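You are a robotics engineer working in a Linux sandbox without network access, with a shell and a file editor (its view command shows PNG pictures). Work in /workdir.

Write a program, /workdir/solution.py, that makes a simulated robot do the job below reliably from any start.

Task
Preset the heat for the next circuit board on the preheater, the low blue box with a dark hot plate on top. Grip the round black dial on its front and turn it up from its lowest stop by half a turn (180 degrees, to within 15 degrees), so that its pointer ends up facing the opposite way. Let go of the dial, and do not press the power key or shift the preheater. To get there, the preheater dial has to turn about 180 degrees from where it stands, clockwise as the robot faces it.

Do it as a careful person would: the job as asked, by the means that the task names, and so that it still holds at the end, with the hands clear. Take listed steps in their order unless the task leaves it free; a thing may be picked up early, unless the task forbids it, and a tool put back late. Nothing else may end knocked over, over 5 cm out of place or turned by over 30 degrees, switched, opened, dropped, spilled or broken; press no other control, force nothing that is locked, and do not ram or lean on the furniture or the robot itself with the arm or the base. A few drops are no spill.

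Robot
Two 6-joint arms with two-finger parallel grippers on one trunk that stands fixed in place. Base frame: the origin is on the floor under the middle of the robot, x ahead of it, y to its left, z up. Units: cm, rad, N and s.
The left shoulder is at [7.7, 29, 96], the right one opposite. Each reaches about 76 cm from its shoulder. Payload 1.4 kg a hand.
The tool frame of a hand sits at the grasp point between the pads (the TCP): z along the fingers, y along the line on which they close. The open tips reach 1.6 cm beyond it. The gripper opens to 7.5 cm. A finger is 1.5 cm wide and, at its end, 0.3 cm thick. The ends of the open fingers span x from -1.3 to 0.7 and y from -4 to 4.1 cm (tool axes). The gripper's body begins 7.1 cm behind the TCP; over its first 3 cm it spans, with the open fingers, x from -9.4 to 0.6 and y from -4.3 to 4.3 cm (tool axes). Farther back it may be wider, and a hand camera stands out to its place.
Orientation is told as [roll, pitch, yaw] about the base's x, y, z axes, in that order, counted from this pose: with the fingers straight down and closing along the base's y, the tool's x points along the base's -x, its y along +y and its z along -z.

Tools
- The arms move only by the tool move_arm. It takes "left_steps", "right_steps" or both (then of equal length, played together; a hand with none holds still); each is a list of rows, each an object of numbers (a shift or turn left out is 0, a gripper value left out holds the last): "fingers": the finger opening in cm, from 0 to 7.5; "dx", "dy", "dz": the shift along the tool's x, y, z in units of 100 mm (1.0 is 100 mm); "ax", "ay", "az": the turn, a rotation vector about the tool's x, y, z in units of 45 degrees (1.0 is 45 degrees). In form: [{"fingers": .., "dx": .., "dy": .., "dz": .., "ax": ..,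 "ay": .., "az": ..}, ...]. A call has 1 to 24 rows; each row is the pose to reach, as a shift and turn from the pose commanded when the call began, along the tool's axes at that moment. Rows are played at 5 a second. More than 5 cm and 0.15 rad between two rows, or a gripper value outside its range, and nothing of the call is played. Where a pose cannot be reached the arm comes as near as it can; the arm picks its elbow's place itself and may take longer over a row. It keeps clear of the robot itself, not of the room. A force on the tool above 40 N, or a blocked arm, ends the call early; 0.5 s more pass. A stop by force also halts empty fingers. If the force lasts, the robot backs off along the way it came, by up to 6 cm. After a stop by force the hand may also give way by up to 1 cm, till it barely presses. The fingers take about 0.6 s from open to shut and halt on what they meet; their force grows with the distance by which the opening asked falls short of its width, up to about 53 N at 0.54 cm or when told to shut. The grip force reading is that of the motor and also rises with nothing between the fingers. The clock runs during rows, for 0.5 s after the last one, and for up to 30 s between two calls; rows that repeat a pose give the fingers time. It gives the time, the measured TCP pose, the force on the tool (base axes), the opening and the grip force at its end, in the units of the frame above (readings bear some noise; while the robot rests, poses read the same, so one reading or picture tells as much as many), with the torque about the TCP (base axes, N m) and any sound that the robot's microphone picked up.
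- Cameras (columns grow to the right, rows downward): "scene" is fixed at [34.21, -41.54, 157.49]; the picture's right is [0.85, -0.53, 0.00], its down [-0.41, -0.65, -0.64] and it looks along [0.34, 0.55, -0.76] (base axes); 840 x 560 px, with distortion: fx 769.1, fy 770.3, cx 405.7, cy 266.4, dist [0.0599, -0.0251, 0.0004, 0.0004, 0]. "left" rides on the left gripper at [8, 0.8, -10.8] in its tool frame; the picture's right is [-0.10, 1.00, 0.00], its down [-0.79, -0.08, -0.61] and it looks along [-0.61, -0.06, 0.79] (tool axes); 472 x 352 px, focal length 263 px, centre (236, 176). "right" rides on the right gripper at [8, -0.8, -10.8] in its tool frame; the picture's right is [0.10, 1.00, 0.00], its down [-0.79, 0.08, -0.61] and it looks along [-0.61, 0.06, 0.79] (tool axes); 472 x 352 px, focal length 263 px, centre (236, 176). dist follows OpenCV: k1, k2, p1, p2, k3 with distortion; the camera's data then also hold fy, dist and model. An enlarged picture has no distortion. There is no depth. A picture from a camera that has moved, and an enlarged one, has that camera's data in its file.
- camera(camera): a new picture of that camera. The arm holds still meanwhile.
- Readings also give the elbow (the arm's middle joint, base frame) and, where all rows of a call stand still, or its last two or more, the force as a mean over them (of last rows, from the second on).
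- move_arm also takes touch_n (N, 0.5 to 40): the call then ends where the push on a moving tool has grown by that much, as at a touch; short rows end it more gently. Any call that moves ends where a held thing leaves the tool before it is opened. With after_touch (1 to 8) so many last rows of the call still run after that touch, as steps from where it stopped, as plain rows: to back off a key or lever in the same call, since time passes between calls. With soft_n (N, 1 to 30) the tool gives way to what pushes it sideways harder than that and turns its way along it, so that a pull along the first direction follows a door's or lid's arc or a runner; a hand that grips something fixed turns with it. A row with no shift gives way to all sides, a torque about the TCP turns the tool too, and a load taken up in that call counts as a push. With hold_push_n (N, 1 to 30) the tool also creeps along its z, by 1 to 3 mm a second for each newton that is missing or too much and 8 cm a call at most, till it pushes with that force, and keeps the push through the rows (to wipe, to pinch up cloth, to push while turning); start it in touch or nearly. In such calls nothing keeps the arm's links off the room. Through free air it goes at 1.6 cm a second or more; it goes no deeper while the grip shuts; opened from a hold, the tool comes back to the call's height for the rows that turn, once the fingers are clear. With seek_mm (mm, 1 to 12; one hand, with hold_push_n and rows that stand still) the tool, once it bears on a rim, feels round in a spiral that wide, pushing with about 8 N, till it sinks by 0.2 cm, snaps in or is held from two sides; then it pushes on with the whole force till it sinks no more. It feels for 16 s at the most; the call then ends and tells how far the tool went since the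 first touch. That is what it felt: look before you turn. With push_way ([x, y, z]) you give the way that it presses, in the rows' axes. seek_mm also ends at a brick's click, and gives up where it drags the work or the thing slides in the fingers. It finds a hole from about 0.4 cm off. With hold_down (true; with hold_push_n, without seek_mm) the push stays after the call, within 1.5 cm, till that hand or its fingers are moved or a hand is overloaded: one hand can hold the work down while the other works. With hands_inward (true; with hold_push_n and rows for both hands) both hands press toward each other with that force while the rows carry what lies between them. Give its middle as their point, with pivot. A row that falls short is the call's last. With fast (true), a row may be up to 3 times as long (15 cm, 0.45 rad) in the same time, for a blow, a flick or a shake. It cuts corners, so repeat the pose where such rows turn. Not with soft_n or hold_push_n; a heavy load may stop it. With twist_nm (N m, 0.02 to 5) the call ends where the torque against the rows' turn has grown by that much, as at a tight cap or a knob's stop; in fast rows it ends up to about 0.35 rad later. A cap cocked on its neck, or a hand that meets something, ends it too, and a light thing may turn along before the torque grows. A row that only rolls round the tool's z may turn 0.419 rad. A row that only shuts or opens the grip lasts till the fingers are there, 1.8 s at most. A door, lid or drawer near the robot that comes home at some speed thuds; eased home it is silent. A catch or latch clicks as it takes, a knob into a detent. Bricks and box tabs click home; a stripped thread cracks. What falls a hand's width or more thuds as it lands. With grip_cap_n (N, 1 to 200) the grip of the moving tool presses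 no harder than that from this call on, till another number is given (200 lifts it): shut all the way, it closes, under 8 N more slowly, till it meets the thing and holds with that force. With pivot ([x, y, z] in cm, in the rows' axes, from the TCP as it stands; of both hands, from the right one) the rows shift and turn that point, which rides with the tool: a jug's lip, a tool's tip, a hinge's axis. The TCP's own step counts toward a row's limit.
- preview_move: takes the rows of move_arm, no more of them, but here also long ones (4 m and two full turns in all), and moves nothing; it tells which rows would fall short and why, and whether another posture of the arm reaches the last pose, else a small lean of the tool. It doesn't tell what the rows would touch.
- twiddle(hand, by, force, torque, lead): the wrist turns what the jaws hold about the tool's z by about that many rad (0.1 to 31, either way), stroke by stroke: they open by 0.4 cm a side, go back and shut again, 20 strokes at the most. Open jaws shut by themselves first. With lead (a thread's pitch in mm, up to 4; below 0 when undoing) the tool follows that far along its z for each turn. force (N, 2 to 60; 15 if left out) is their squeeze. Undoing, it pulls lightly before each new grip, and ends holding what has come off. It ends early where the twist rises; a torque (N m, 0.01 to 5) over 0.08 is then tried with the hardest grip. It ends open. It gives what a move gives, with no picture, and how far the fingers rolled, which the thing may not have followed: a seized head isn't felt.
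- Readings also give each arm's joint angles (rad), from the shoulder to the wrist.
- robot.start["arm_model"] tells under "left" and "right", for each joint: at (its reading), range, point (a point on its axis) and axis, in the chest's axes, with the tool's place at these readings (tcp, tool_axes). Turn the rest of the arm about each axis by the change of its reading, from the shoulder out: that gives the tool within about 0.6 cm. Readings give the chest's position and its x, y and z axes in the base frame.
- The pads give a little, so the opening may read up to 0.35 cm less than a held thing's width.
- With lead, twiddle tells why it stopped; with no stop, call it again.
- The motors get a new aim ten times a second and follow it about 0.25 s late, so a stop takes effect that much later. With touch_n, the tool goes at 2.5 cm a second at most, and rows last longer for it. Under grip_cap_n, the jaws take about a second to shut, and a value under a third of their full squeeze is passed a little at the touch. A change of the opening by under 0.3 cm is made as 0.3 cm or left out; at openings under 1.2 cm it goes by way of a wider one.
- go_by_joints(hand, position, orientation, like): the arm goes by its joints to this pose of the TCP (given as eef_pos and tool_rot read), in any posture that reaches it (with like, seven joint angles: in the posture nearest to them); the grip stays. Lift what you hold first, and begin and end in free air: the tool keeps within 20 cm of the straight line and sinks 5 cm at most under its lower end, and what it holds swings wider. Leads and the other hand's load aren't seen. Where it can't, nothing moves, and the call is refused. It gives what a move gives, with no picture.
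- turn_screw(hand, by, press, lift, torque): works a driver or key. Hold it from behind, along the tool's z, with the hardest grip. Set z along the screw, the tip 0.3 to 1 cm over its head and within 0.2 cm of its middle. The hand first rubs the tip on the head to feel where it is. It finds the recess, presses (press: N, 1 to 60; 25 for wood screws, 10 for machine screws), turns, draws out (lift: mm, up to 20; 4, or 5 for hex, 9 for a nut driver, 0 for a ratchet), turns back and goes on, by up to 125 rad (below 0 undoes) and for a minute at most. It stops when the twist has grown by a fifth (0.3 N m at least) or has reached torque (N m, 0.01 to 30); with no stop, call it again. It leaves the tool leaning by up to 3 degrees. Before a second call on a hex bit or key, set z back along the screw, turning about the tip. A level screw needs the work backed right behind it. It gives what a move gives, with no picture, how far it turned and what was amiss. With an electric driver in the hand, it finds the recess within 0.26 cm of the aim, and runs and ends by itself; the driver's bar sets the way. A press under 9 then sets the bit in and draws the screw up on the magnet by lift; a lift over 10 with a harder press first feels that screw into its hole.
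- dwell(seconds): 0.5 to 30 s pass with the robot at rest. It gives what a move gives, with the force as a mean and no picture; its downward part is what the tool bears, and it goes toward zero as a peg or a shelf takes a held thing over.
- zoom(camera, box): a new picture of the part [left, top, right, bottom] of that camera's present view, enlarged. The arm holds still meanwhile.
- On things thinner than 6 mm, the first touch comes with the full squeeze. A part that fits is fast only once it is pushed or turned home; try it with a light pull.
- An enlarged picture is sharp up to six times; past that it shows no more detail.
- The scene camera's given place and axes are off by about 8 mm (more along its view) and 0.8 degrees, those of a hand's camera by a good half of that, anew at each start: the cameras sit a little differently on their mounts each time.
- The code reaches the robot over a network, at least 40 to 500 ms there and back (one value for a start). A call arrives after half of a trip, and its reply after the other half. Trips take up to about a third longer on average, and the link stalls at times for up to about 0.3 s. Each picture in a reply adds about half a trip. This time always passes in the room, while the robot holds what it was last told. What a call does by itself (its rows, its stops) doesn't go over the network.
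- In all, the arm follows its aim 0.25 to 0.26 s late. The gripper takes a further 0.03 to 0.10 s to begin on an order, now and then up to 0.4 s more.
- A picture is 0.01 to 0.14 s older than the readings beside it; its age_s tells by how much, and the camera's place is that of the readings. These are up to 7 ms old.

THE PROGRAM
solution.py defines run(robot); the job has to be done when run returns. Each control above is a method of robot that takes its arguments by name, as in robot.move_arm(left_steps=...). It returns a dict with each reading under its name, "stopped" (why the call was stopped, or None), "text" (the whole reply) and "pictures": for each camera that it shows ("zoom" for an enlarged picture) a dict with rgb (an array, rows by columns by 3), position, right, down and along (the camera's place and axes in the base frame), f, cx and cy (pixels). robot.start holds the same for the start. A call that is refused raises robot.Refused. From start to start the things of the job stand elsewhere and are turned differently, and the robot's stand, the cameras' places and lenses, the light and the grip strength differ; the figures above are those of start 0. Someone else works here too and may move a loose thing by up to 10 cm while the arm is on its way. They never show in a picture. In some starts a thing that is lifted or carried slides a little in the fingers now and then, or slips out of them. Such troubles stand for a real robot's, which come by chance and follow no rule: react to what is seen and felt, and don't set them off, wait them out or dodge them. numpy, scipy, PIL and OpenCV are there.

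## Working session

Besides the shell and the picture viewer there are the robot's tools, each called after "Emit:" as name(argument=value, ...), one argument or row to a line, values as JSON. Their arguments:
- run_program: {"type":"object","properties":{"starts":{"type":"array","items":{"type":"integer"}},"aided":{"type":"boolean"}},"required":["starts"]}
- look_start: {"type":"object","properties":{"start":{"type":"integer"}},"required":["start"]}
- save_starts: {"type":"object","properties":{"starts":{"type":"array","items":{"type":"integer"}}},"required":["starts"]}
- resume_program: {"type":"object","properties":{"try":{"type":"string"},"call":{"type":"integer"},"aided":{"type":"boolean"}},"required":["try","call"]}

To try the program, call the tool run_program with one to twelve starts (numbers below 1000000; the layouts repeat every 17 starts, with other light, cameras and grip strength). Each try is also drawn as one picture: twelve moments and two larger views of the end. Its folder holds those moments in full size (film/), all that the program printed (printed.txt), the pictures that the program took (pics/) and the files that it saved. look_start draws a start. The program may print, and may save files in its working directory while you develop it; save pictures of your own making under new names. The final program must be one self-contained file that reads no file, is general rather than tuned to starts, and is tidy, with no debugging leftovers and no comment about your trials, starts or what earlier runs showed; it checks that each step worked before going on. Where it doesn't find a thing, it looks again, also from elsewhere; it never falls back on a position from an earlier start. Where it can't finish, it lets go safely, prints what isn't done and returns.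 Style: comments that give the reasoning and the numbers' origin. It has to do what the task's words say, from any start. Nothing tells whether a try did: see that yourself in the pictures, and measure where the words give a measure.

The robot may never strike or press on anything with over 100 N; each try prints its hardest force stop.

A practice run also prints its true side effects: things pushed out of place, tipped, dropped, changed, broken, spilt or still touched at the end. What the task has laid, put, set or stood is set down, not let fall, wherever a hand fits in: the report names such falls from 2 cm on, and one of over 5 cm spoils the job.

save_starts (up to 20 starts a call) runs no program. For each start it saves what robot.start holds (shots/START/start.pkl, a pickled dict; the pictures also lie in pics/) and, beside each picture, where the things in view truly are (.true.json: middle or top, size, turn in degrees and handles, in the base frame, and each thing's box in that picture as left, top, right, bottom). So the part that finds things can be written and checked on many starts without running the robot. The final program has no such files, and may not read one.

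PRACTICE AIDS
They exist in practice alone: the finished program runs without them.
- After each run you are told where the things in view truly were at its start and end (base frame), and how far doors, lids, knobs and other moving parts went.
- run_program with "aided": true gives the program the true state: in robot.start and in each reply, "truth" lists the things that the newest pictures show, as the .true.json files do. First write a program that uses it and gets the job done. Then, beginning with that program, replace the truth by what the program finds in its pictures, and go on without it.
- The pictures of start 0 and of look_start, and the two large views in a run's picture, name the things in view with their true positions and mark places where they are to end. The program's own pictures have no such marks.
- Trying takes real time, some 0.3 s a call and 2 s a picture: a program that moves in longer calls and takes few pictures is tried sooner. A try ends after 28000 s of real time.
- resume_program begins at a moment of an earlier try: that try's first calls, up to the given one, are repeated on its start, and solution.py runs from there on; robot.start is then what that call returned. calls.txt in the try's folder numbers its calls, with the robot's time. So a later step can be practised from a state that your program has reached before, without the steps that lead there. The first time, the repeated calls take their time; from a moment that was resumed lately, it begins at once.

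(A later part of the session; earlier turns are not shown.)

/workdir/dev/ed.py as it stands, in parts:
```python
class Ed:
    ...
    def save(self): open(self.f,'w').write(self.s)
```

Emit:
run_program(
  starts=[2010,3009,3010,3011,3012,3013,3014,3015],
)

```text
start 2010: the program ran to its end; ended at 128 s after 69 calls; force stops 0; side effects: none; picture: runs/021_start2010/film.png
truly, at the start (base frame, cm): preheater dial middle [48.8, 10.2, 87.4], turned to 0.0 degrees (shut 0.0, open 240.0); board preheater middle [57.5, 5.3, 87.5], turned -147.0 degrees; pliers middle [48.2, -35.1, 85.8], turned -90.0 degrees; preheater power key middle [45.7, 7.1, 87.6], slid to -0.0 (shut 0.0, open 0.2); iron cord middle [72.6, -35.4, 85.6]; preheater cord middle [74.8, 12.8, 88.0]; soldering iron middle [85.1, -26.5, 89.1], turned -90.0 degrees; preheater plug middle [84.0, 24.7, 90.1], turned -90.0 degrees; glass dish middle [82.0, -15.5, 85.7], turned -90.0 degrees
truly, at the end (base frame, cm): preheater dial middle [48.8, 10.2, 87.4], turned to 178.0 degrees (shut 0.0, open 240.0); board preheater middle [57.5, 5.3, 87.5], turned -147.0 degrees; preheater power key middle [45.6, 7.1, 87.6], slid to -0.0 (shut 0.0, open 0.2); pliers middle [48.2, -35.1, 85.8], turned -90.0 degrees; preheater cord middle [74.8, 12.8, 88.0]; preheater plug middle [84.0, 24.7, 90.1], turned -90.0 degrees
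truly, parts that move: preheater dial turns from 0 (shut) to 240 (open) degrees: 0 at the start, 0 to 178 on the way, 178 at the end; preheater power key slides from 0 (shut) to 2 (open) mm: -0 at the start, -0 to -0 on the way, -0 at the end
Done: the dial is turned up by 178 degrees and the hands are clear.

start 3009: the program ran to its end; ended at 116 s after 70 calls; force stops 0; side effects: none; picture: runs/021_start3009/film.png
truly, at the start (base frame, cm): preheater dial middle [58.9, 3.3, 87.4], turned to 0.0 degrees (shut 0.0, open 240.0); board preheater middle [66.0, 10.3, 87.5], turned -73.0 degrees; pliers middle [48.2, -35.1, 85.8], turned -90.0 degrees; preheater power key middle [61.0, -0.6, 87.6], slid to -0.0 (shut 0.0, open 0.2)
truly, at the end (base frame, cm): preheater dial middle [58.9, 3.3, 87.4], turned to 177.9 degrees (shut 0.0, open 240.0); board preheater middle [66.0, 10.3, 87.5], turned -73.0 degrees; preheater power key middle [61.0, -0.6, 87.6], slid to -0.0 (shut 0.0, open 0.2); preheater cord middle [77.0, 20.0, 87.7]; pliers middle [48.2, -35.1, 85.8], turned -90.0 degrees; glass dish middle [82.0, -15.5, 85.7], turned -90.0 degrees; soldering iron middle [85.1, -26.5, 89.1], turned -90.0 degrees; preheater plug middle [84.0, 24.7, 90.1], turned -90.0 degrees; iron cord middle [72.6, -35.4, 85.6]; solder mask lid middle [90.2, -15.5, 87.7], turned -90.0 degrees; solder mask pot middle [90.2, -15.5, 86.3], turned -90.0 degrees
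truly, parts that move: preheater dial turns from 0 (shut) to 240 (open) degrees: 0 at the start, 0 to 177.9 on the way, 177.9 at the end; preheater power key slides from 0 (shut) to 2 (open) mm: -0 at the start, -0 to -0 on the way, -0 at the end; curing start key slides from 0 (shut) to 2 (open) mm: -0 at the start, -0 to -0 on the way, -0 at the end
Done: the dial is turned up by 178 degrees and the hands are clear.

start 3010: the program ran to its end; ended at 118 s after 70 calls; force stops 0; side effects: none; picture: runs/021_start3010/film.png
truly, at the start (base frame, cm): preheater dial middle [57.0, 0.3, 87.4], turned to 0.0 degrees (shut 0.0, open 240.0); board preheater middle [65.9, 4.7, 87.5], turned -91.0 degrees; preheater power key middle [57.8, -4.1, 87.6], slid to -0.0 (shut 0.0, open 0.2); pliers middle [48.2, -35.1, 85.8], turned -90.0 degrees
truly, at the end (base frame, cm): preheater dial middle [57.0, 0.3, 87.4], turned to 180.8 degrees (shut 0.0, open 240.0); board preheater middle [65.9, 4.7, 87.5], turned -91.0 degrees; preheater power key middle [57.8, -4.1, 87.6], slid to -0.0 (shut 0.0, open 0.2); pliers middle [48.2, -35.1, 85.8], turned -90.0 degrees; preheater cord middle [77.6, 17.9, 87.5]; glass dish middle [82.0, -15.5, 85.7], turned -90.0 degrees; iron cord middle [72.6, -35.4, 85.6]
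truly, parts that move: preheater dial turns from 0 (shut) to 240 (open) degrees: 0 at the start, 0 to 180.8 on the way, 180.8 at the end; preheater power key slides from 0 (shut) to 2 (open) mm: -0 at the start, -0 to -0 on the way, -0 at the end; curing start key slides from 0 (shut) to 2 (open) mm: -0 at the start, -0 to -0 on the way, -0 at the end
Done: the dial is turned up by 182 degrees and the hands are clear.

start 3011: the program ran to its end; ended at 232 s after 193 calls; force stops 0; side effects: none; picture: runs/021_start3011/film.png
truly, at the start (base frame, cm): preheater dial middle [72.9, -4.9, 87.4], turned to 0.0 degrees (shut 0.0, open 240.0); board preheater middle [82.8, -6.4, 87.5], turned -126.0 degrees; preheater power key middle [71.0, -9.0, 87.6], slid to -0.0 (shut 0.0, open 0.2)
truly, at the end (base frame, cm): preheater dial middle [72.9, -4.8, 87.4], turned to 179.9 degrees (shut 0.0, open 240.0); board preheater middle [82.8, -6.4, 87.5], turned -126.0 degrees; preheater power key middle [71.0, -8.9, 87.6], slid to -0.0 (shut 0.0, open 0.2); preheater cord middle [102.5, 4.1, 87.9]
truly, parts that move: preheater dial turns from 0 (shut) to 240 (open) degrees: 0 at the start, 0 to 179.9 on the way, 179.9 at the end; preheater power key slides from 0 (shut) to 2 (open) mm: -0 at the start, -0 to -0 on the way, -0 at the end
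Done: the dial is turned up by 180 degrees and the hands are clear.

start 3012: the program ran to its end; ended at 142 s after 94 calls; force stops 0; side effects: none; picture: runs/021_start3012/film.png
truly, at the start (base frame, cm): preheater dial middle [64.8, 3.2, 87.4], turned to 0.0 degrees (shut 0.0, open 240.0); board preheater middle [65.8, 13.1, 87.5], turned -33.0 degrees; pliers middle [43.2, -30.1, 85.8], turned -90.0 degrees; preheater power key middle [69.0, 1.5, 87.6], slid to -0.0 (shut 0.0, open 0.2); iron cord middle [67.6, -30.4, 85.6]; preheater cord middle [67.8, 31.9, 88.5]
truly, at the end (base frame, cm): preheater dial middle [64.8, 3.2, 87.4], turned to 180.4 degrees (shut 0.0, open 240.0); board preheater middle [65.8, 13.1, 87.5], turned -33.0 degrees; preheater power key middle [69.0, 1.5, 87.6], slid to -0.0 (shut 0.0, open 0.2); glass dish middle [77.0, -10.5, 85.7], turned -90.0 degrees; iron cord middle [67.6, -30.4, 85.6]; pliers middle [43.2, -30.1, 85.8], turned -90.0 degrees; solder mask lid middle [85.2, -10.5, 87.7], turned -90.0 degrees; solder mask pot middle [85.2, -10.5, 86.3], turned -90.0 degrees; iron stand middle [81.7, -21.5, 87.6], turned -90.0 degrees; curing start key middle [90.0, -12.0, 86.6], slid to -0.0 (shut 0.0, open 0.2); curing box lid middle [95.4, -7.0, 90.3], turned to -0.0 degrees (shut 0.0, open 105.0); ultraviolet curing box middle [95.5, -7.0, 87.4], turned -90.0 degrees; preheater cord middle [67.8, 31.9, 88.5]; used carbon filter middle [94.9, 13.9, 94.4], turned -78.0 degrees; preheater plug middle [79.0, 29.7, 90.1], turned -90.0 degrees
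truly, parts that move: preheater dial turns from 0 (shut) to 240 (open) degrees: 0 at the start, 0 to 180.4 on the way, 180.4 at the end; preheater power key slides from 0 (shut) to 2 (open) mm: -0 at the start, -0 to -0 on the way, -0 at the end; curing start key slides from 0 (shut) to 2 (open) mm: -0 at the start, -0 to -0 on the way, -0 at the end; curing box lid turns from 0 (shut) to 105 (open) degrees: -0 at the start, -0 to -0 on the way, -0 at the end
Done: the dial is turned up by 181 degrees and the hands are clear.

start 3013: the program ran to its end; ended at 132 s after 70 calls; force stops 0; side effects: none; picture: runs/021_start3013/film.png
truly, at the start (base frame, cm): preheater dial middle [48.8, 10.2, 87.4], turned to 0.0 degrees (shut 0.0, open 240.0); board preheater middle [57.5, 5.3, 87.5], turned -147.0 degrees; pliers middle [48.2, -35.1, 85.8], turned -90.0 degrees; iron cord middle [72.6, -35.4, 85.6]; flux brush middle [74.8, -45.2, 85.4], turned 2.0 degrees; lacquer brush middle [74.8, -47.2, 85.4], turned 2.0 degrees; preheater cord middle [74.8, 12.8, 88.0]; soldering iron middle [85.1, -26.5, 89.1], turned -90.0 degrees; preheater plug middle [84.0, 24.7, 90.1], turned -90.0 degrees; glass dish middle [82.0, -15.5, 85.7], turned -90.0 degrees
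truly, at the end (base frame, cm): preheater dial middle [48.8, 10.2, 87.4], turned to 178.2 degrees (shut 0.0, open 240.0); board preheater middle [57.5, 5.3, 87.5], turned -147.0 degrees; preheater power key middle [45.7, 7.1, 87.6], slid to -0.0 (shut 0.0, open 0.2); pliers middle [48.2, -35.1, 85.8], turned -90.0 degrees; preheater cord middle [74.8, 12.8, 88.0]; preheater plug middle [84.0, 24.7, 90.1], turned -90.0 degrees
truly, parts that move: preheater dial turns from 0 (shut) to 240 (open) degrees: 0 at the start, 0 to 178.2 on the way, 178.2 at the end; preheater power key slides from 0 (shut) to 2 (open) mm: -0 at the start, -0 to -0 on the way, -0 at the end
Done: the dial is turned up by 179 degrees and the hands are clear.

start 3014: the program ran to its end; ended at 134 s after 70 calls; force stops 0; side effects: none; picture: runs/021_start3014/film.png
truly, at the start (base frame, cm): preheater dial middle [48.0, 24.7, 87.4], turned to 0.0 degrees (shut 0.0, open 240.0); board preheater middle [55.3, 17.9, 87.5], turned -160.0 degrees; pliers middle [48.2, -30.1, 85.8], turned -90.0 degrees; preheater power key middle [44.1, 22.3, 87.6], slid to -0.0 (shut 0.0, open 0.2); iron cord middle [72.6, -30.4, 85.6]; control board middle [71.5, -58.1, 86.9], turned -96.0 degrees
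truly, at the end (base frame, cm): preheater dial middle [47.9, 24.7, 87.4], turned to 179.2 degrees (shut 0.0, open 240.0); board preheater middle [55.3, 17.9, 87.5], turned -160.0 degrees; preheater power key middle [44.1, 22.3, 87.6], slid to -0.0 (shut 0.0, open 0.2); pliers middle [48.2, -30.1, 85.8], turned -90.0 degrees; preheater cord middle [73.0, 19.6, 87.7]; preheater plug middle [84.0, 29.7, 90.1], turned -90.0 degrees
truly, parts that move: preheater dial turns from 0 (shut) to 240 (open) degrees: 0 at the start, 0 to 179.2 on the way, 179.2 at the end; preheater power key slides from 0 (shut) to 2 (open) mm: -0 at the start, -0 to -0 on the way, -0 at the end
Done: the dial is turned up by 180 degrees and the hands are clear.

start 3015: the program ran to its end; ended at 130 s after 70 calls; force stops 0; side effects: none; picture: runs/021_start3015/film.png
truly, at the start (base frame, cm): preheater dial middle [53.8, 1.4, 87.4], turned to 0.0 degrees (shut 0.0, open 240.0); board preheater middle [63.6, 3.3, 87.5], turned -107.0 degrees; preheater power key middle [53.4, -3.0, 87.6], slid to -0.0 (shut 0.0, open 0.2); pliers middle [53.2, -30.1, 85.8], turned -90.0 degrees
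truly, at the end (base frame, cm): preheater dial middle [53.8, 1.4, 87.4], turned to 176.8 degrees (shut 0.0, open 240.0); board preheater middle [63.6, 3.3, 87.5], turned -107.0 degrees; preheater power key middle [53.4, -3.1, 87.6], slid to -0.0 (shut 0.0, open 0.2); pliers middle [53.2, -30.1, 85.8], turned -90.0 degrees; preheater cord middle [79.8, 18.6, 87.7]
truly, parts that move: preheater dial turns from 0 (shut) to 240 (open) degrees: 0 at the start, 0 to 176.8 on the way, 176.8 at the end; preheater power key slides from 0 (shut) to 2 (open) mm: -0 at the start, -0 to -0 on the way, -0 at the end
Done: the dial is turned up by 177 degrees and the hands are clear.
```

Emit:
run_program(
  starts=[3016,3017,3018,3019,3020,3021,3022,3023,3024,3025],
)

```text
start 3016: the program ran to its end; ended at 117 s after 70 calls; force stops 0; side effects: none; picture: runs/022_start3016/film.png
truly, at the start (base frame, cm): preheater dial middle [50.9, -5.8, 87.4], turned to 0.0 degrees (shut 0.0, open 240.0); board preheater middle [60.3, -2.5, 87.5], turned -98.0 degrees; preheater power key middle [51.2, -10.3, 87.6], slid to -0.0 (shut 0.0, open 0.2); pliers middle [48.2, -35.1, 85.8], turned -90.0 degrees
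truly, at the end (base frame, cm): preheater dial middle [50.9, -5.8, 87.4], turned to 177.1 degrees (shut 0.0, open 240.0); board preheater middle [60.3, -2.5, 87.5], turned -98.0 degrees; preheater power key middle [51.2, -10.3, 87.6], slid to -0.0 (shut 0.0, open 0.2); pliers middle [48.2, -35.1, 85.8], turned -90.0 degrees; preheater cord middle [75.1, 14.2, 87.6]; glass dish middle [82.0, -15.5, 85.7], turned -90.0 degrees
truly, parts that move: preheater dial turns from 0 (shut) to 240 (open) degrees: 0 at the start, 0 to 177.1 on the way, 177.1 at the end; preheater power key slides from 0 (shut) to 2 (open) mm: -0 at the start, -0 to -0 on the way, -0 at the end
Done: the dial is turned up by 177 degrees and the hands are clear.

start 3017: the program ran to its end; ended at 123 s after 69 calls; force stops 0; side effects: none; picture: runs/022_start3017/film.png
truly, at the start (base frame, cm): preheater dial middle [55.7, 19.8, 87.4], turned to 0.0 degrees (shut 0.0, open 240.0); board preheater middle [63.1, 13.0, 87.5], turned -160.0 degrees; pliers middle [53.2, -35.1, 85.8], turned -90.0 degrees; preheater power key middle [51.9, 17.5, 87.6], slid to -0.0 (shut 0.0, open 0.2); iron cord middle [77.6, -35.4, 85.6]
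truly, at the end (base frame, cm): preheater dial middle [55.8, 19.8, 87.4], turned to 181.2 degrees (shut 0.0, open 240.0); board preheater middle [63.1, 13.0, 87.5], turned -160.0 degrees; preheater power key middle [51.9, 17.5, 87.6], slid to -0.0 (shut 0.0, open 0.2); pliers middle [53.2, -35.1, 85.8], turned -90.0 degrees; preheater cord middle [79.4, 14.5, 87.6]; preheater plug middle [89.0, 24.7, 90.1], turned -90.0 degrees
truly, parts that move: preheater dial turns from 0 (shut) to 240 (open) degrees: 0 at the start, 0 to 181.3 on the way, 181.2 at the end; preheater power key slides from 0 (shut) to 2 (open) mm: -0 at the start, -0 to -0 on the way, -0 at the end
Done: the dial is turned up by 181 degrees and the hands are clear.

start 3018: the program ran to its end; ended at 121 s after 71 calls; force stops 0; side effects: none; picture: runs/022_start3018/film.png
truly, at the start (base frame, cm): preheater dial middle [54.1, -0.5, 87.4], turned to 0.0 degrees (shut 0.0, open 240.0); board preheater middle [63.7, 2.2, 87.5], turned -102.0 degrees; preheater power key middle [54.0, -5.0, 87.6], slid to -0.0 (shut 0.0, open 0.2); pliers middle [48.2, -35.1, 85.8], turned -90.0 degrees
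truly, at the end (base frame, cm): preheater dial middle [54.1, -0.5, 87.4], turned to 177.8 degrees (shut 0.0, open 240.0); board preheater middle [63.7, 2.2, 87.5], turned -102.0 degrees; preheater power key middle [54.0, -5.0, 87.6], slid to -0.0 (shut 0.0, open 0.2); pliers middle [48.2, -35.1, 85.8], turned -90.0 degrees; preheater cord middle [77.0, 15.8, 87.4]; glass dish middle [82.0, -15.5, 85.7], turned -90.0 degrees
truly, parts that move: preheater dial turns from 0 (shut) to 240 (open) degrees: 0 at the start, 0 to 177.8 on the way, 177.8 at the end; preheater power key slides from 0 (shut) to 2 (open) mm: -0 at the start, -0 to -0 on the way, -0 at the end
Done: the dial is turned up by 177 degrees and the hands are clear.

start 3019: the program ran to its end; ended at 152 s after 70 calls; force stops 0; side effects: none; picture: runs/022_start3019/film.png
truly, at the start (base frame, cm): preheater dial middle [57.9, 4.7, 87.4], turned to 0.0 degrees (shut 0.0, open 240.0); board preheater middle [67.8, 5.9, 87.5], turned -111.0 degrees; preheater power key middle [57.2, 0.3, 87.6], slid to -0.0 (shut 0.0, open 0.2); pliers middle [53.2, -35.1, 85.8], turned -90.0 degrees
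truly, at the end (base frame, cm): preheater dial middle [57.9, 4.7, 87.4], turned to 178.5 degrees (shut 0.0, open 240.0); board preheater middle [67.8, 5.9, 87.5], turned -111.0 degrees; preheater power key middle [57.2, 0.3, 87.6], slid to -0.0 (shut 0.0, open 0.2); pliers middle [53.2, -35.1, 85.8], turned -90.0 degrees; preheater cord middle [82.1, 16.5, 87.4]
truly, parts that move: preheater dial turns from 0 (shut) to 240 (open) degrees: 0 at the start, 0 to 178.5 on the way, 178.5 at the end; preheater power key slides from 0 (shut) to 2 (open) mm: -0 at the start, -0 to -0 on the way, -0 at the end
Done: the dial is turned up by 178 degrees and the hands are clear.

start 3020: the program ran to its end; ended at 145 s after 87 calls; force stops 0; side effects: none; picture: runs/022_start3020/film.png
truly, at the start (base frame, cm): preheater dial middle [61.8, 12.3, 87.4], turned to 0.0 degrees (shut 0.0, open 240.0); board preheater middle [67.5, 4.1, 87.5], turned -173.0 degrees; preheater power key middle [57.6, 10.8, 87.6], slid to -0.0 (shut 0.0, open 0.2); pliers middle [53.2, -35.1, 85.8], turned -90.0 degrees
truly, at the end (base frame, cm): preheater dial middle [61.8, 12.3, 87.4], turned to 180.5 degrees (shut 0.0, open 240.0); board preheater middle [67.5, 4.1, 87.5], turned -172.0 degrees; preheater cord middle [81.1, 11.4, 87.7]; pliers middle [53.2, -35.1, 85.8], turned -90.0 degrees; preheater plug middle [89.0, 24.7, 90.1], turned -90.0 degrees; fume extractor cord middle [99.6, 19.9, 87.4]; fume extractor plug middle [102.0, 24.7, 90.1], turned -90.0 degrees
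truly, parts that move: preheater dial turns from 0 (shut) to 240 (open) degrees: 0 at the start, 0 to 180.5 on the way, 180.5 at the end; preheater power key slides from 0 (shut) to 2 (open) mm: -0 at the start, -0 to -0 on the way, -0 at the end
Done: the dial is turned up by 180 degrees and the hands are clear.

start 3021: the program ran to its end; ended at 162 s after 75 calls; force stops 0; side effects: none; picture: runs/022_start3021/film.png
truly, at the start (base frame, cm): preheater dial middle [45.4, 17.3, 87.4], turned to 0.0 degrees (shut 0.0, open 240.0); board preheater middle [53.9, 12.0, 87.5], turned -149.0 degrees; pliers middle [48.2, -35.1, 85.8], turned -90.0 degrees; preheater power key middle [42.1, 14.3, 87.6], slid to -0.0 (shut 0.0, open 0.2); iron cord middle [72.6, -35.4, 85.6]; preheater cord middle [72.7, 15.3, 87.7]; flux brush middle [74.8, -45.2, 85.4], turned 2.0 degrees; lacquer brush middle [74.8, -47.2, 85.4], turned 2.0 degrees; soldering iron middle [85.1, -26.5, 89.1], turned -90.0 degrees; preheater plug middle [84.0, 24.7, 90.1], turned -90.0 degrees; glass dish middle [82.0, -15.5, 85.7], turned -90.0 degrees
truly, at the end (base frame, cm): preheater dial middle [45.4, 17.3, 87.4], turned to 177.0 degrees (shut 0.0, open 240.0); board preheater middle [53.9, 12.0, 87.5], turned -149.0 degrees; preheater power key middle [42.1, 14.3, 87.6], slid to -0.0 (shut 0.0, open 0.2); pliers middle [48.2, -35.1, 85.8], turned -90.0 degrees; preheater cord middle [72.7, 15.3, 87.7]; preheater plug middle [84.0, 24.7, 90.1], turned -90.0 degrees
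truly, parts that move: preheater dial turns from 0 (shut) to 240 (open) degrees: 0 at the start, 0 to 177 on the way, 177 at the end; preheater power key slides from 0 (shut) to 2 (open) mm: -0 at the start, -0 to -0 on the way, -0 at the end
Done: the dial is turned up by 178 degrees and the hands are clear.

start 3022: the program ran to its end; ended at 143 s after 70 calls; force stops 0; side effects: none; picture: runs/022_start3022/film.png
truly, at the start (base frame, cm): preheater dial middle [55.2, 2.9, 87.4], turned to 0.0 degrees (shut 0.0, open 240.0); board preheater middle [64.8, 5.8, 87.5], turned -101.0 degrees; preheater power key middle [55.3, -1.5, 87.6], slid to -0.0 (shut 0.0, open 0.2); pliers middle [48.2, -30.1, 85.8], turned -90.0 degrees
truly, at the end (base frame, cm): preheater dial middle [55.2, 2.9, 87.4], turned to 177.9 degrees (shut 0.0, open 240.0); board preheater middle [64.8, 5.8, 87.5], turned -101.0 degrees; preheater power key middle [55.3, -1.6, 87.6], slid to -0.0 (shut 0.0, open 0.2); pliers middle [48.2, -30.1, 85.8], turned -90.0 degrees; preheater cord middle [77.5, 20.4, 87.4]; glass dish middle [82.0, -10.5, 85.7], turned -90.0 degrees
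truly, parts that move: preheater dial turns from 0 (shut) to 240 (open) degrees: 0 at the start, 0 to 177.9 on the way, 177.9 at the end; preheater power key slides from 0 (shut) to 2 (open) mm: -0 at the start, -0 to -0 on the way, -0 at the end
Done: the dial is turned up by 178 degrees and the hands are clear.

start 3023: the program ran to its end; ended at 128 s after 70 calls; force stops 0; side effects: none; picture: runs/022_start3023/film.png
truly, at the start (base frame, cm): preheater dial middle [51.7, 14.7, 87.4], turned to 0.0 degrees (shut 0.0, open 240.0); board preheater middle [60.6, 10.3, 87.5], turned -144.0 degrees; pliers middle [48.2, -35.1, 85.8], turned -90.0 degrees; preheater power key middle [48.6, 11.4, 87.6], slid to -0.0 (shut 0.0, open 0.2); iron cord middle [72.6, -35.4, 85.6]; flux brush middle [74.8, -45.2, 85.4], turned 2.0 degrees; lacquer brush middle [74.8, -47.2, 85.4], turned 2.0 degrees; preheater cord middle [76.4, 14.9, 87.4]; soldering iron middle [85.1, -26.5, 89.1], turned -90.0 degrees; preheater plug middle [84.0, 24.7, 90.1], turned -90.0 degrees; glass dish middle [82.0, -15.5, 85.7], turned -90.0 degrees
truly, at the end (base frame, cm): preheater dial middle [51.7, 14.7, 87.4], turned to 177.9 degrees (shut 0.0, open 240.0); board preheater middle [60.6, 10.3, 87.5], turned -144.0 degrees; preheater power key middle [48.6, 11.4, 87.6], slid to -0.0 (shut 0.0, open 0.2); pliers middle [48.2, -35.1, 85.8], turned -90.0 degrees; preheater cord middle [76.4, 14.9, 87.4]; preheater plug middle [84.0, 24.7, 90.1], turned -90.0 degrees
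truly, parts that move: preheater dial turns from 0 (shut) to 240 (open) degrees: 0 at the start, 0 to 177.9 on the way, 177.9 at the end; preheater power key slides from 0 (shut) to 2 (open) mm: -0 at the start, -0 to -0 on the way, -0 at the end
Done: the dial is turned up by 178 degrees and the hands are clear.

start 3024: the program ran to its end; ended at 139 s after 71 calls; force stops 0; side effects: none; picture: runs/022_start3024/film.png
truly, at the start (base frame, cm): preheater dial middle [60.2, -0.7, 87.4], turned to 0.0 degrees (shut 0.0, open 240.0); board preheater middle [65.9, 7.5, 87.5], turned -62.0 degrees; pliers middle [43.2, -35.1, 85.8], turned -90.0 degrees; iron cord middle [67.6, -35.4, 85.6]; flux brush middle [69.8, -45.2, 85.4], turned 2.0 degrees; lacquer brush middle [69.8, -47.2, 85.4], turned 2.0 degrees; preheater power key middle [63.1, -4.2, 87.6], slid to -0.0 (shut 0.0, open 0.2); preheater cord middle [73.4, 19.7, 87.5]; soldering iron middle [80.1, -26.5, 89.1], turned -90.0 degrees; preheater plug middle [79.0, 24.7, 90.1], turned -90.0 degrees; glass dish middle [77.0, -15.5, 85.7], turned -90.0 degrees; iron stand middle [81.7, -26.5, 87.6], turned -90.0 degrees; control board middle [66.5, -63.1, 86.9], turned -96.0 degrees
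truly, at the end (base frame, cm): preheater dial middle [60.2, -0.7, 87.4], turned to 179.1 degrees (shut 0.0, open 240.0); board preheater middle [65.9, 7.5, 87.5], turned -62.0 degrees; preheater power key middle [63.1, -4.2, 87.6], slid to -0.0 (shut 0.0, open 0.2); glass dish middle [77.0, -15.5, 85.7], turned -90.0 degrees; pliers middle [43.2, -35.1, 85.8], turned -90.0 degrees; soldering iron middle [80.1, -26.5, 89.1], turned -90.0 degrees; iron cord middle [67.6, -35.4, 85.6]; preheater cord middle [73.4, 19.7, 87.5]; solder mask lid middle [85.2, -15.5, 87.7], turned -90.0 degrees; solder mask pot middle [85.2, -15.5, 86.3], turned -90.0 degrees; iron stand middle [81.7, -26.5, 87.6], turned -90.0 degrees; curing start key middle [90.0, -17.0, 86.6], slid to -0.0 (shut 0.0, open 0.2); preheater plug middle [79.0, 24.7, 90.1], turned -90.0 degrees; flux brush middle [69.8, -45.2, 85.4], turned 2.0 degrees; curing box lid middle [95.4, -12.0, 90.3], turned to -0.0 degrees (shut 0.0, open 105.0)
truly, parts that move: preheater dial turns from 0 (shut) to 240 (open) degrees: 0 at the start, 0 to 179.1 on the way, 179.1 at the end; preheater power key slides from 0 (shut) to 2 (open) mm: -0 at the start, -0 to -0 on the way, -0 at the end; curing start key slides from 0 (shut) to 2 (open) mm: -0 at the start, -0 to -0 on the way, -0 at the end; curing box lid turns from 0 (shut) to 105 (open) degrees: -0 at the start, -0 to -0 on the way, -0 at the end
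Done: the dial is turned up by 179 degrees and the hands are clear.

start 3025: the program ran to its end; ended at 139 s after 69 calls; force stops 0; side effects: none; picture: runs/022_start3025/film.png
truly, at the start (base frame, cm): preheater dial middle [52.5, 2.3, 87.4], turned to 0.0 degrees (shut 0.0, open 240.0); board preheater middle [62.0, 5.3, 87.5], turned -100.0 degrees; preheater power key middle [52.6, -2.2, 87.6], slid to -0.0 (shut 0.0, open 0.2); pliers middle [48.2, -30.1, 85.8], turned -90.0 degrees
truly, at the end (base frame, cm): preheater dial middle [52.5, 2.3, 87.4], turned to 177.8 degrees (shut 0.0, open 240.0); board preheater middle [62.0, 5.3, 87.5], turned -100.0 degrees; preheater power key middle [52.6, -2.2, 87.6], slid to -0.0 (shut 0.0, open 0.2); pliers middle [48.2, -30.1, 85.8], turned -90.0 degrees; preheater cord middle [76.1, 20.2, 87.5]; glass dish middle [82.0, -10.5, 85.7], turned -90.0 degrees
truly, parts that move: preheater dial turns from 0 (shut) to 240 (open) degrees: 0 at the start, 0 to 177.8 on the way, 177.8 at the end; preheater power key slides from 0 (shut) to 2 (open) mm: -0 at the start, -0 to -0 on the way, -0 at the end
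Done: the dial is turned up by 178 degrees and the hands are clear.
```

```bash
cd /workdir && python - <<'EOF'
from PIL import Image
import glob
ds=sorted(glob.glob('runs/022_start*'))
W,H=236,176
im=Image.new('RGB',(W*5,H*4))
for i,d in enumerate(ds):
    z=sorted(glob.glob(d+'/pics/*zoom.png'))
    for k,f in enumerate((z[0],z[-1])):
        im.paste(Image.open(f).resize((W,H)),((i%5)*W,((i//5)*2+k)*H))
im.save('/tmp/ends.png')
EOF
md5sum solution.py dev/final.py; ls
```

```text
a28a596e7a0a596f6aae138402ab37cb  solution.py
a28a596e7a0a596f6aae138402ab37cb  dev/final.py
dev
pics
runs
shots
solution.py
start0
```

View /tmp/ends.png

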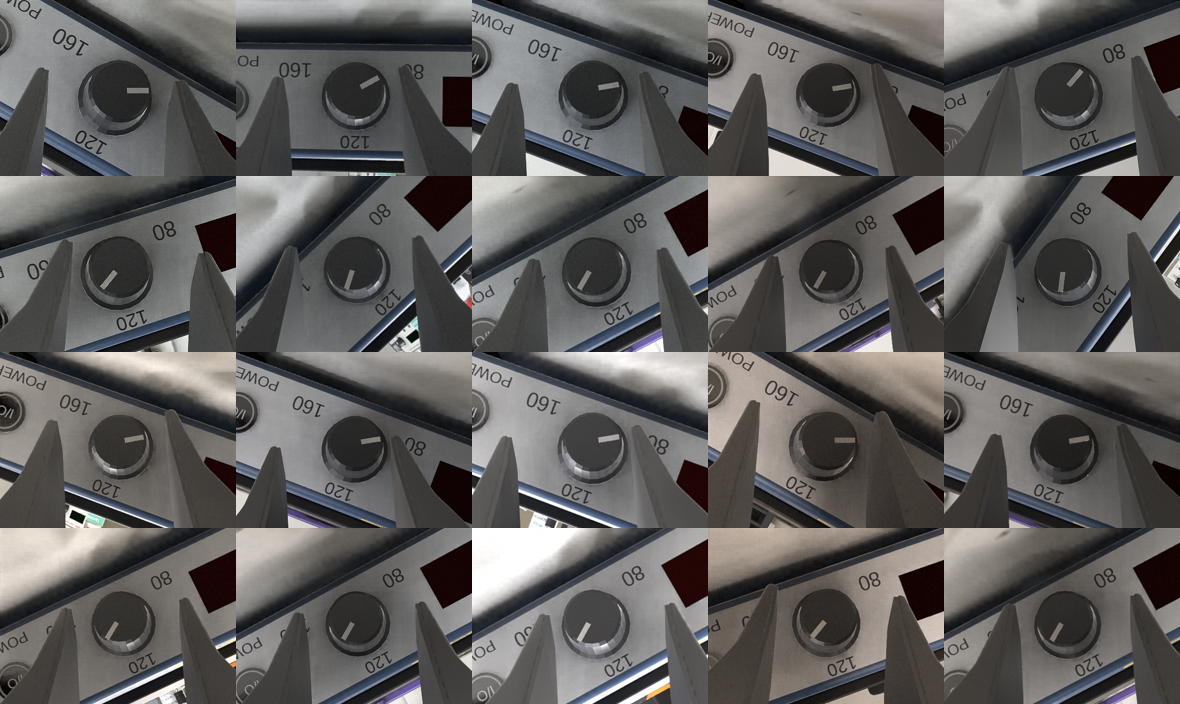

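View /workdir/runs/022_start3020/film.png

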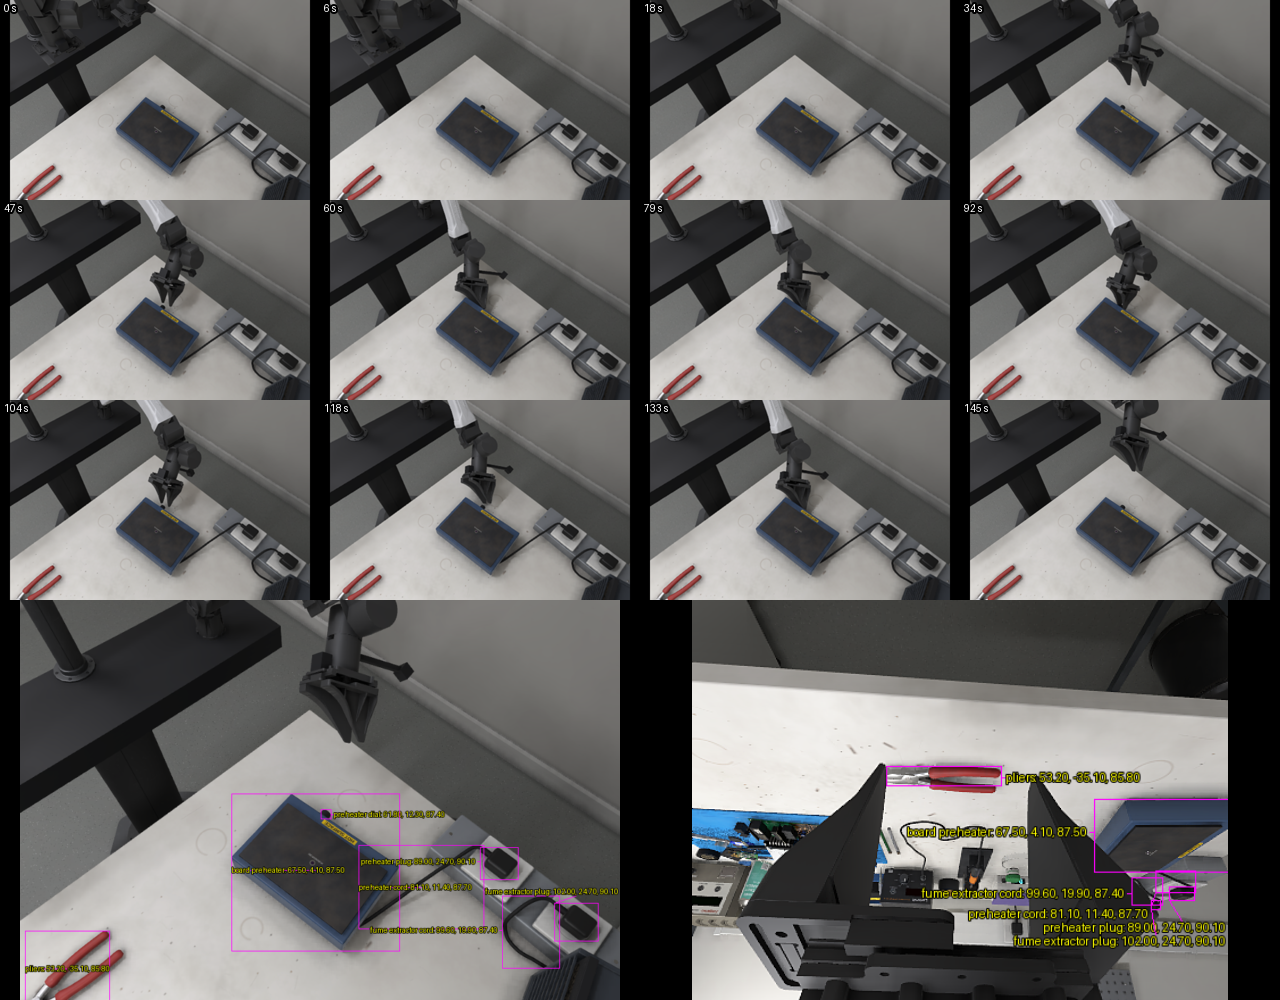

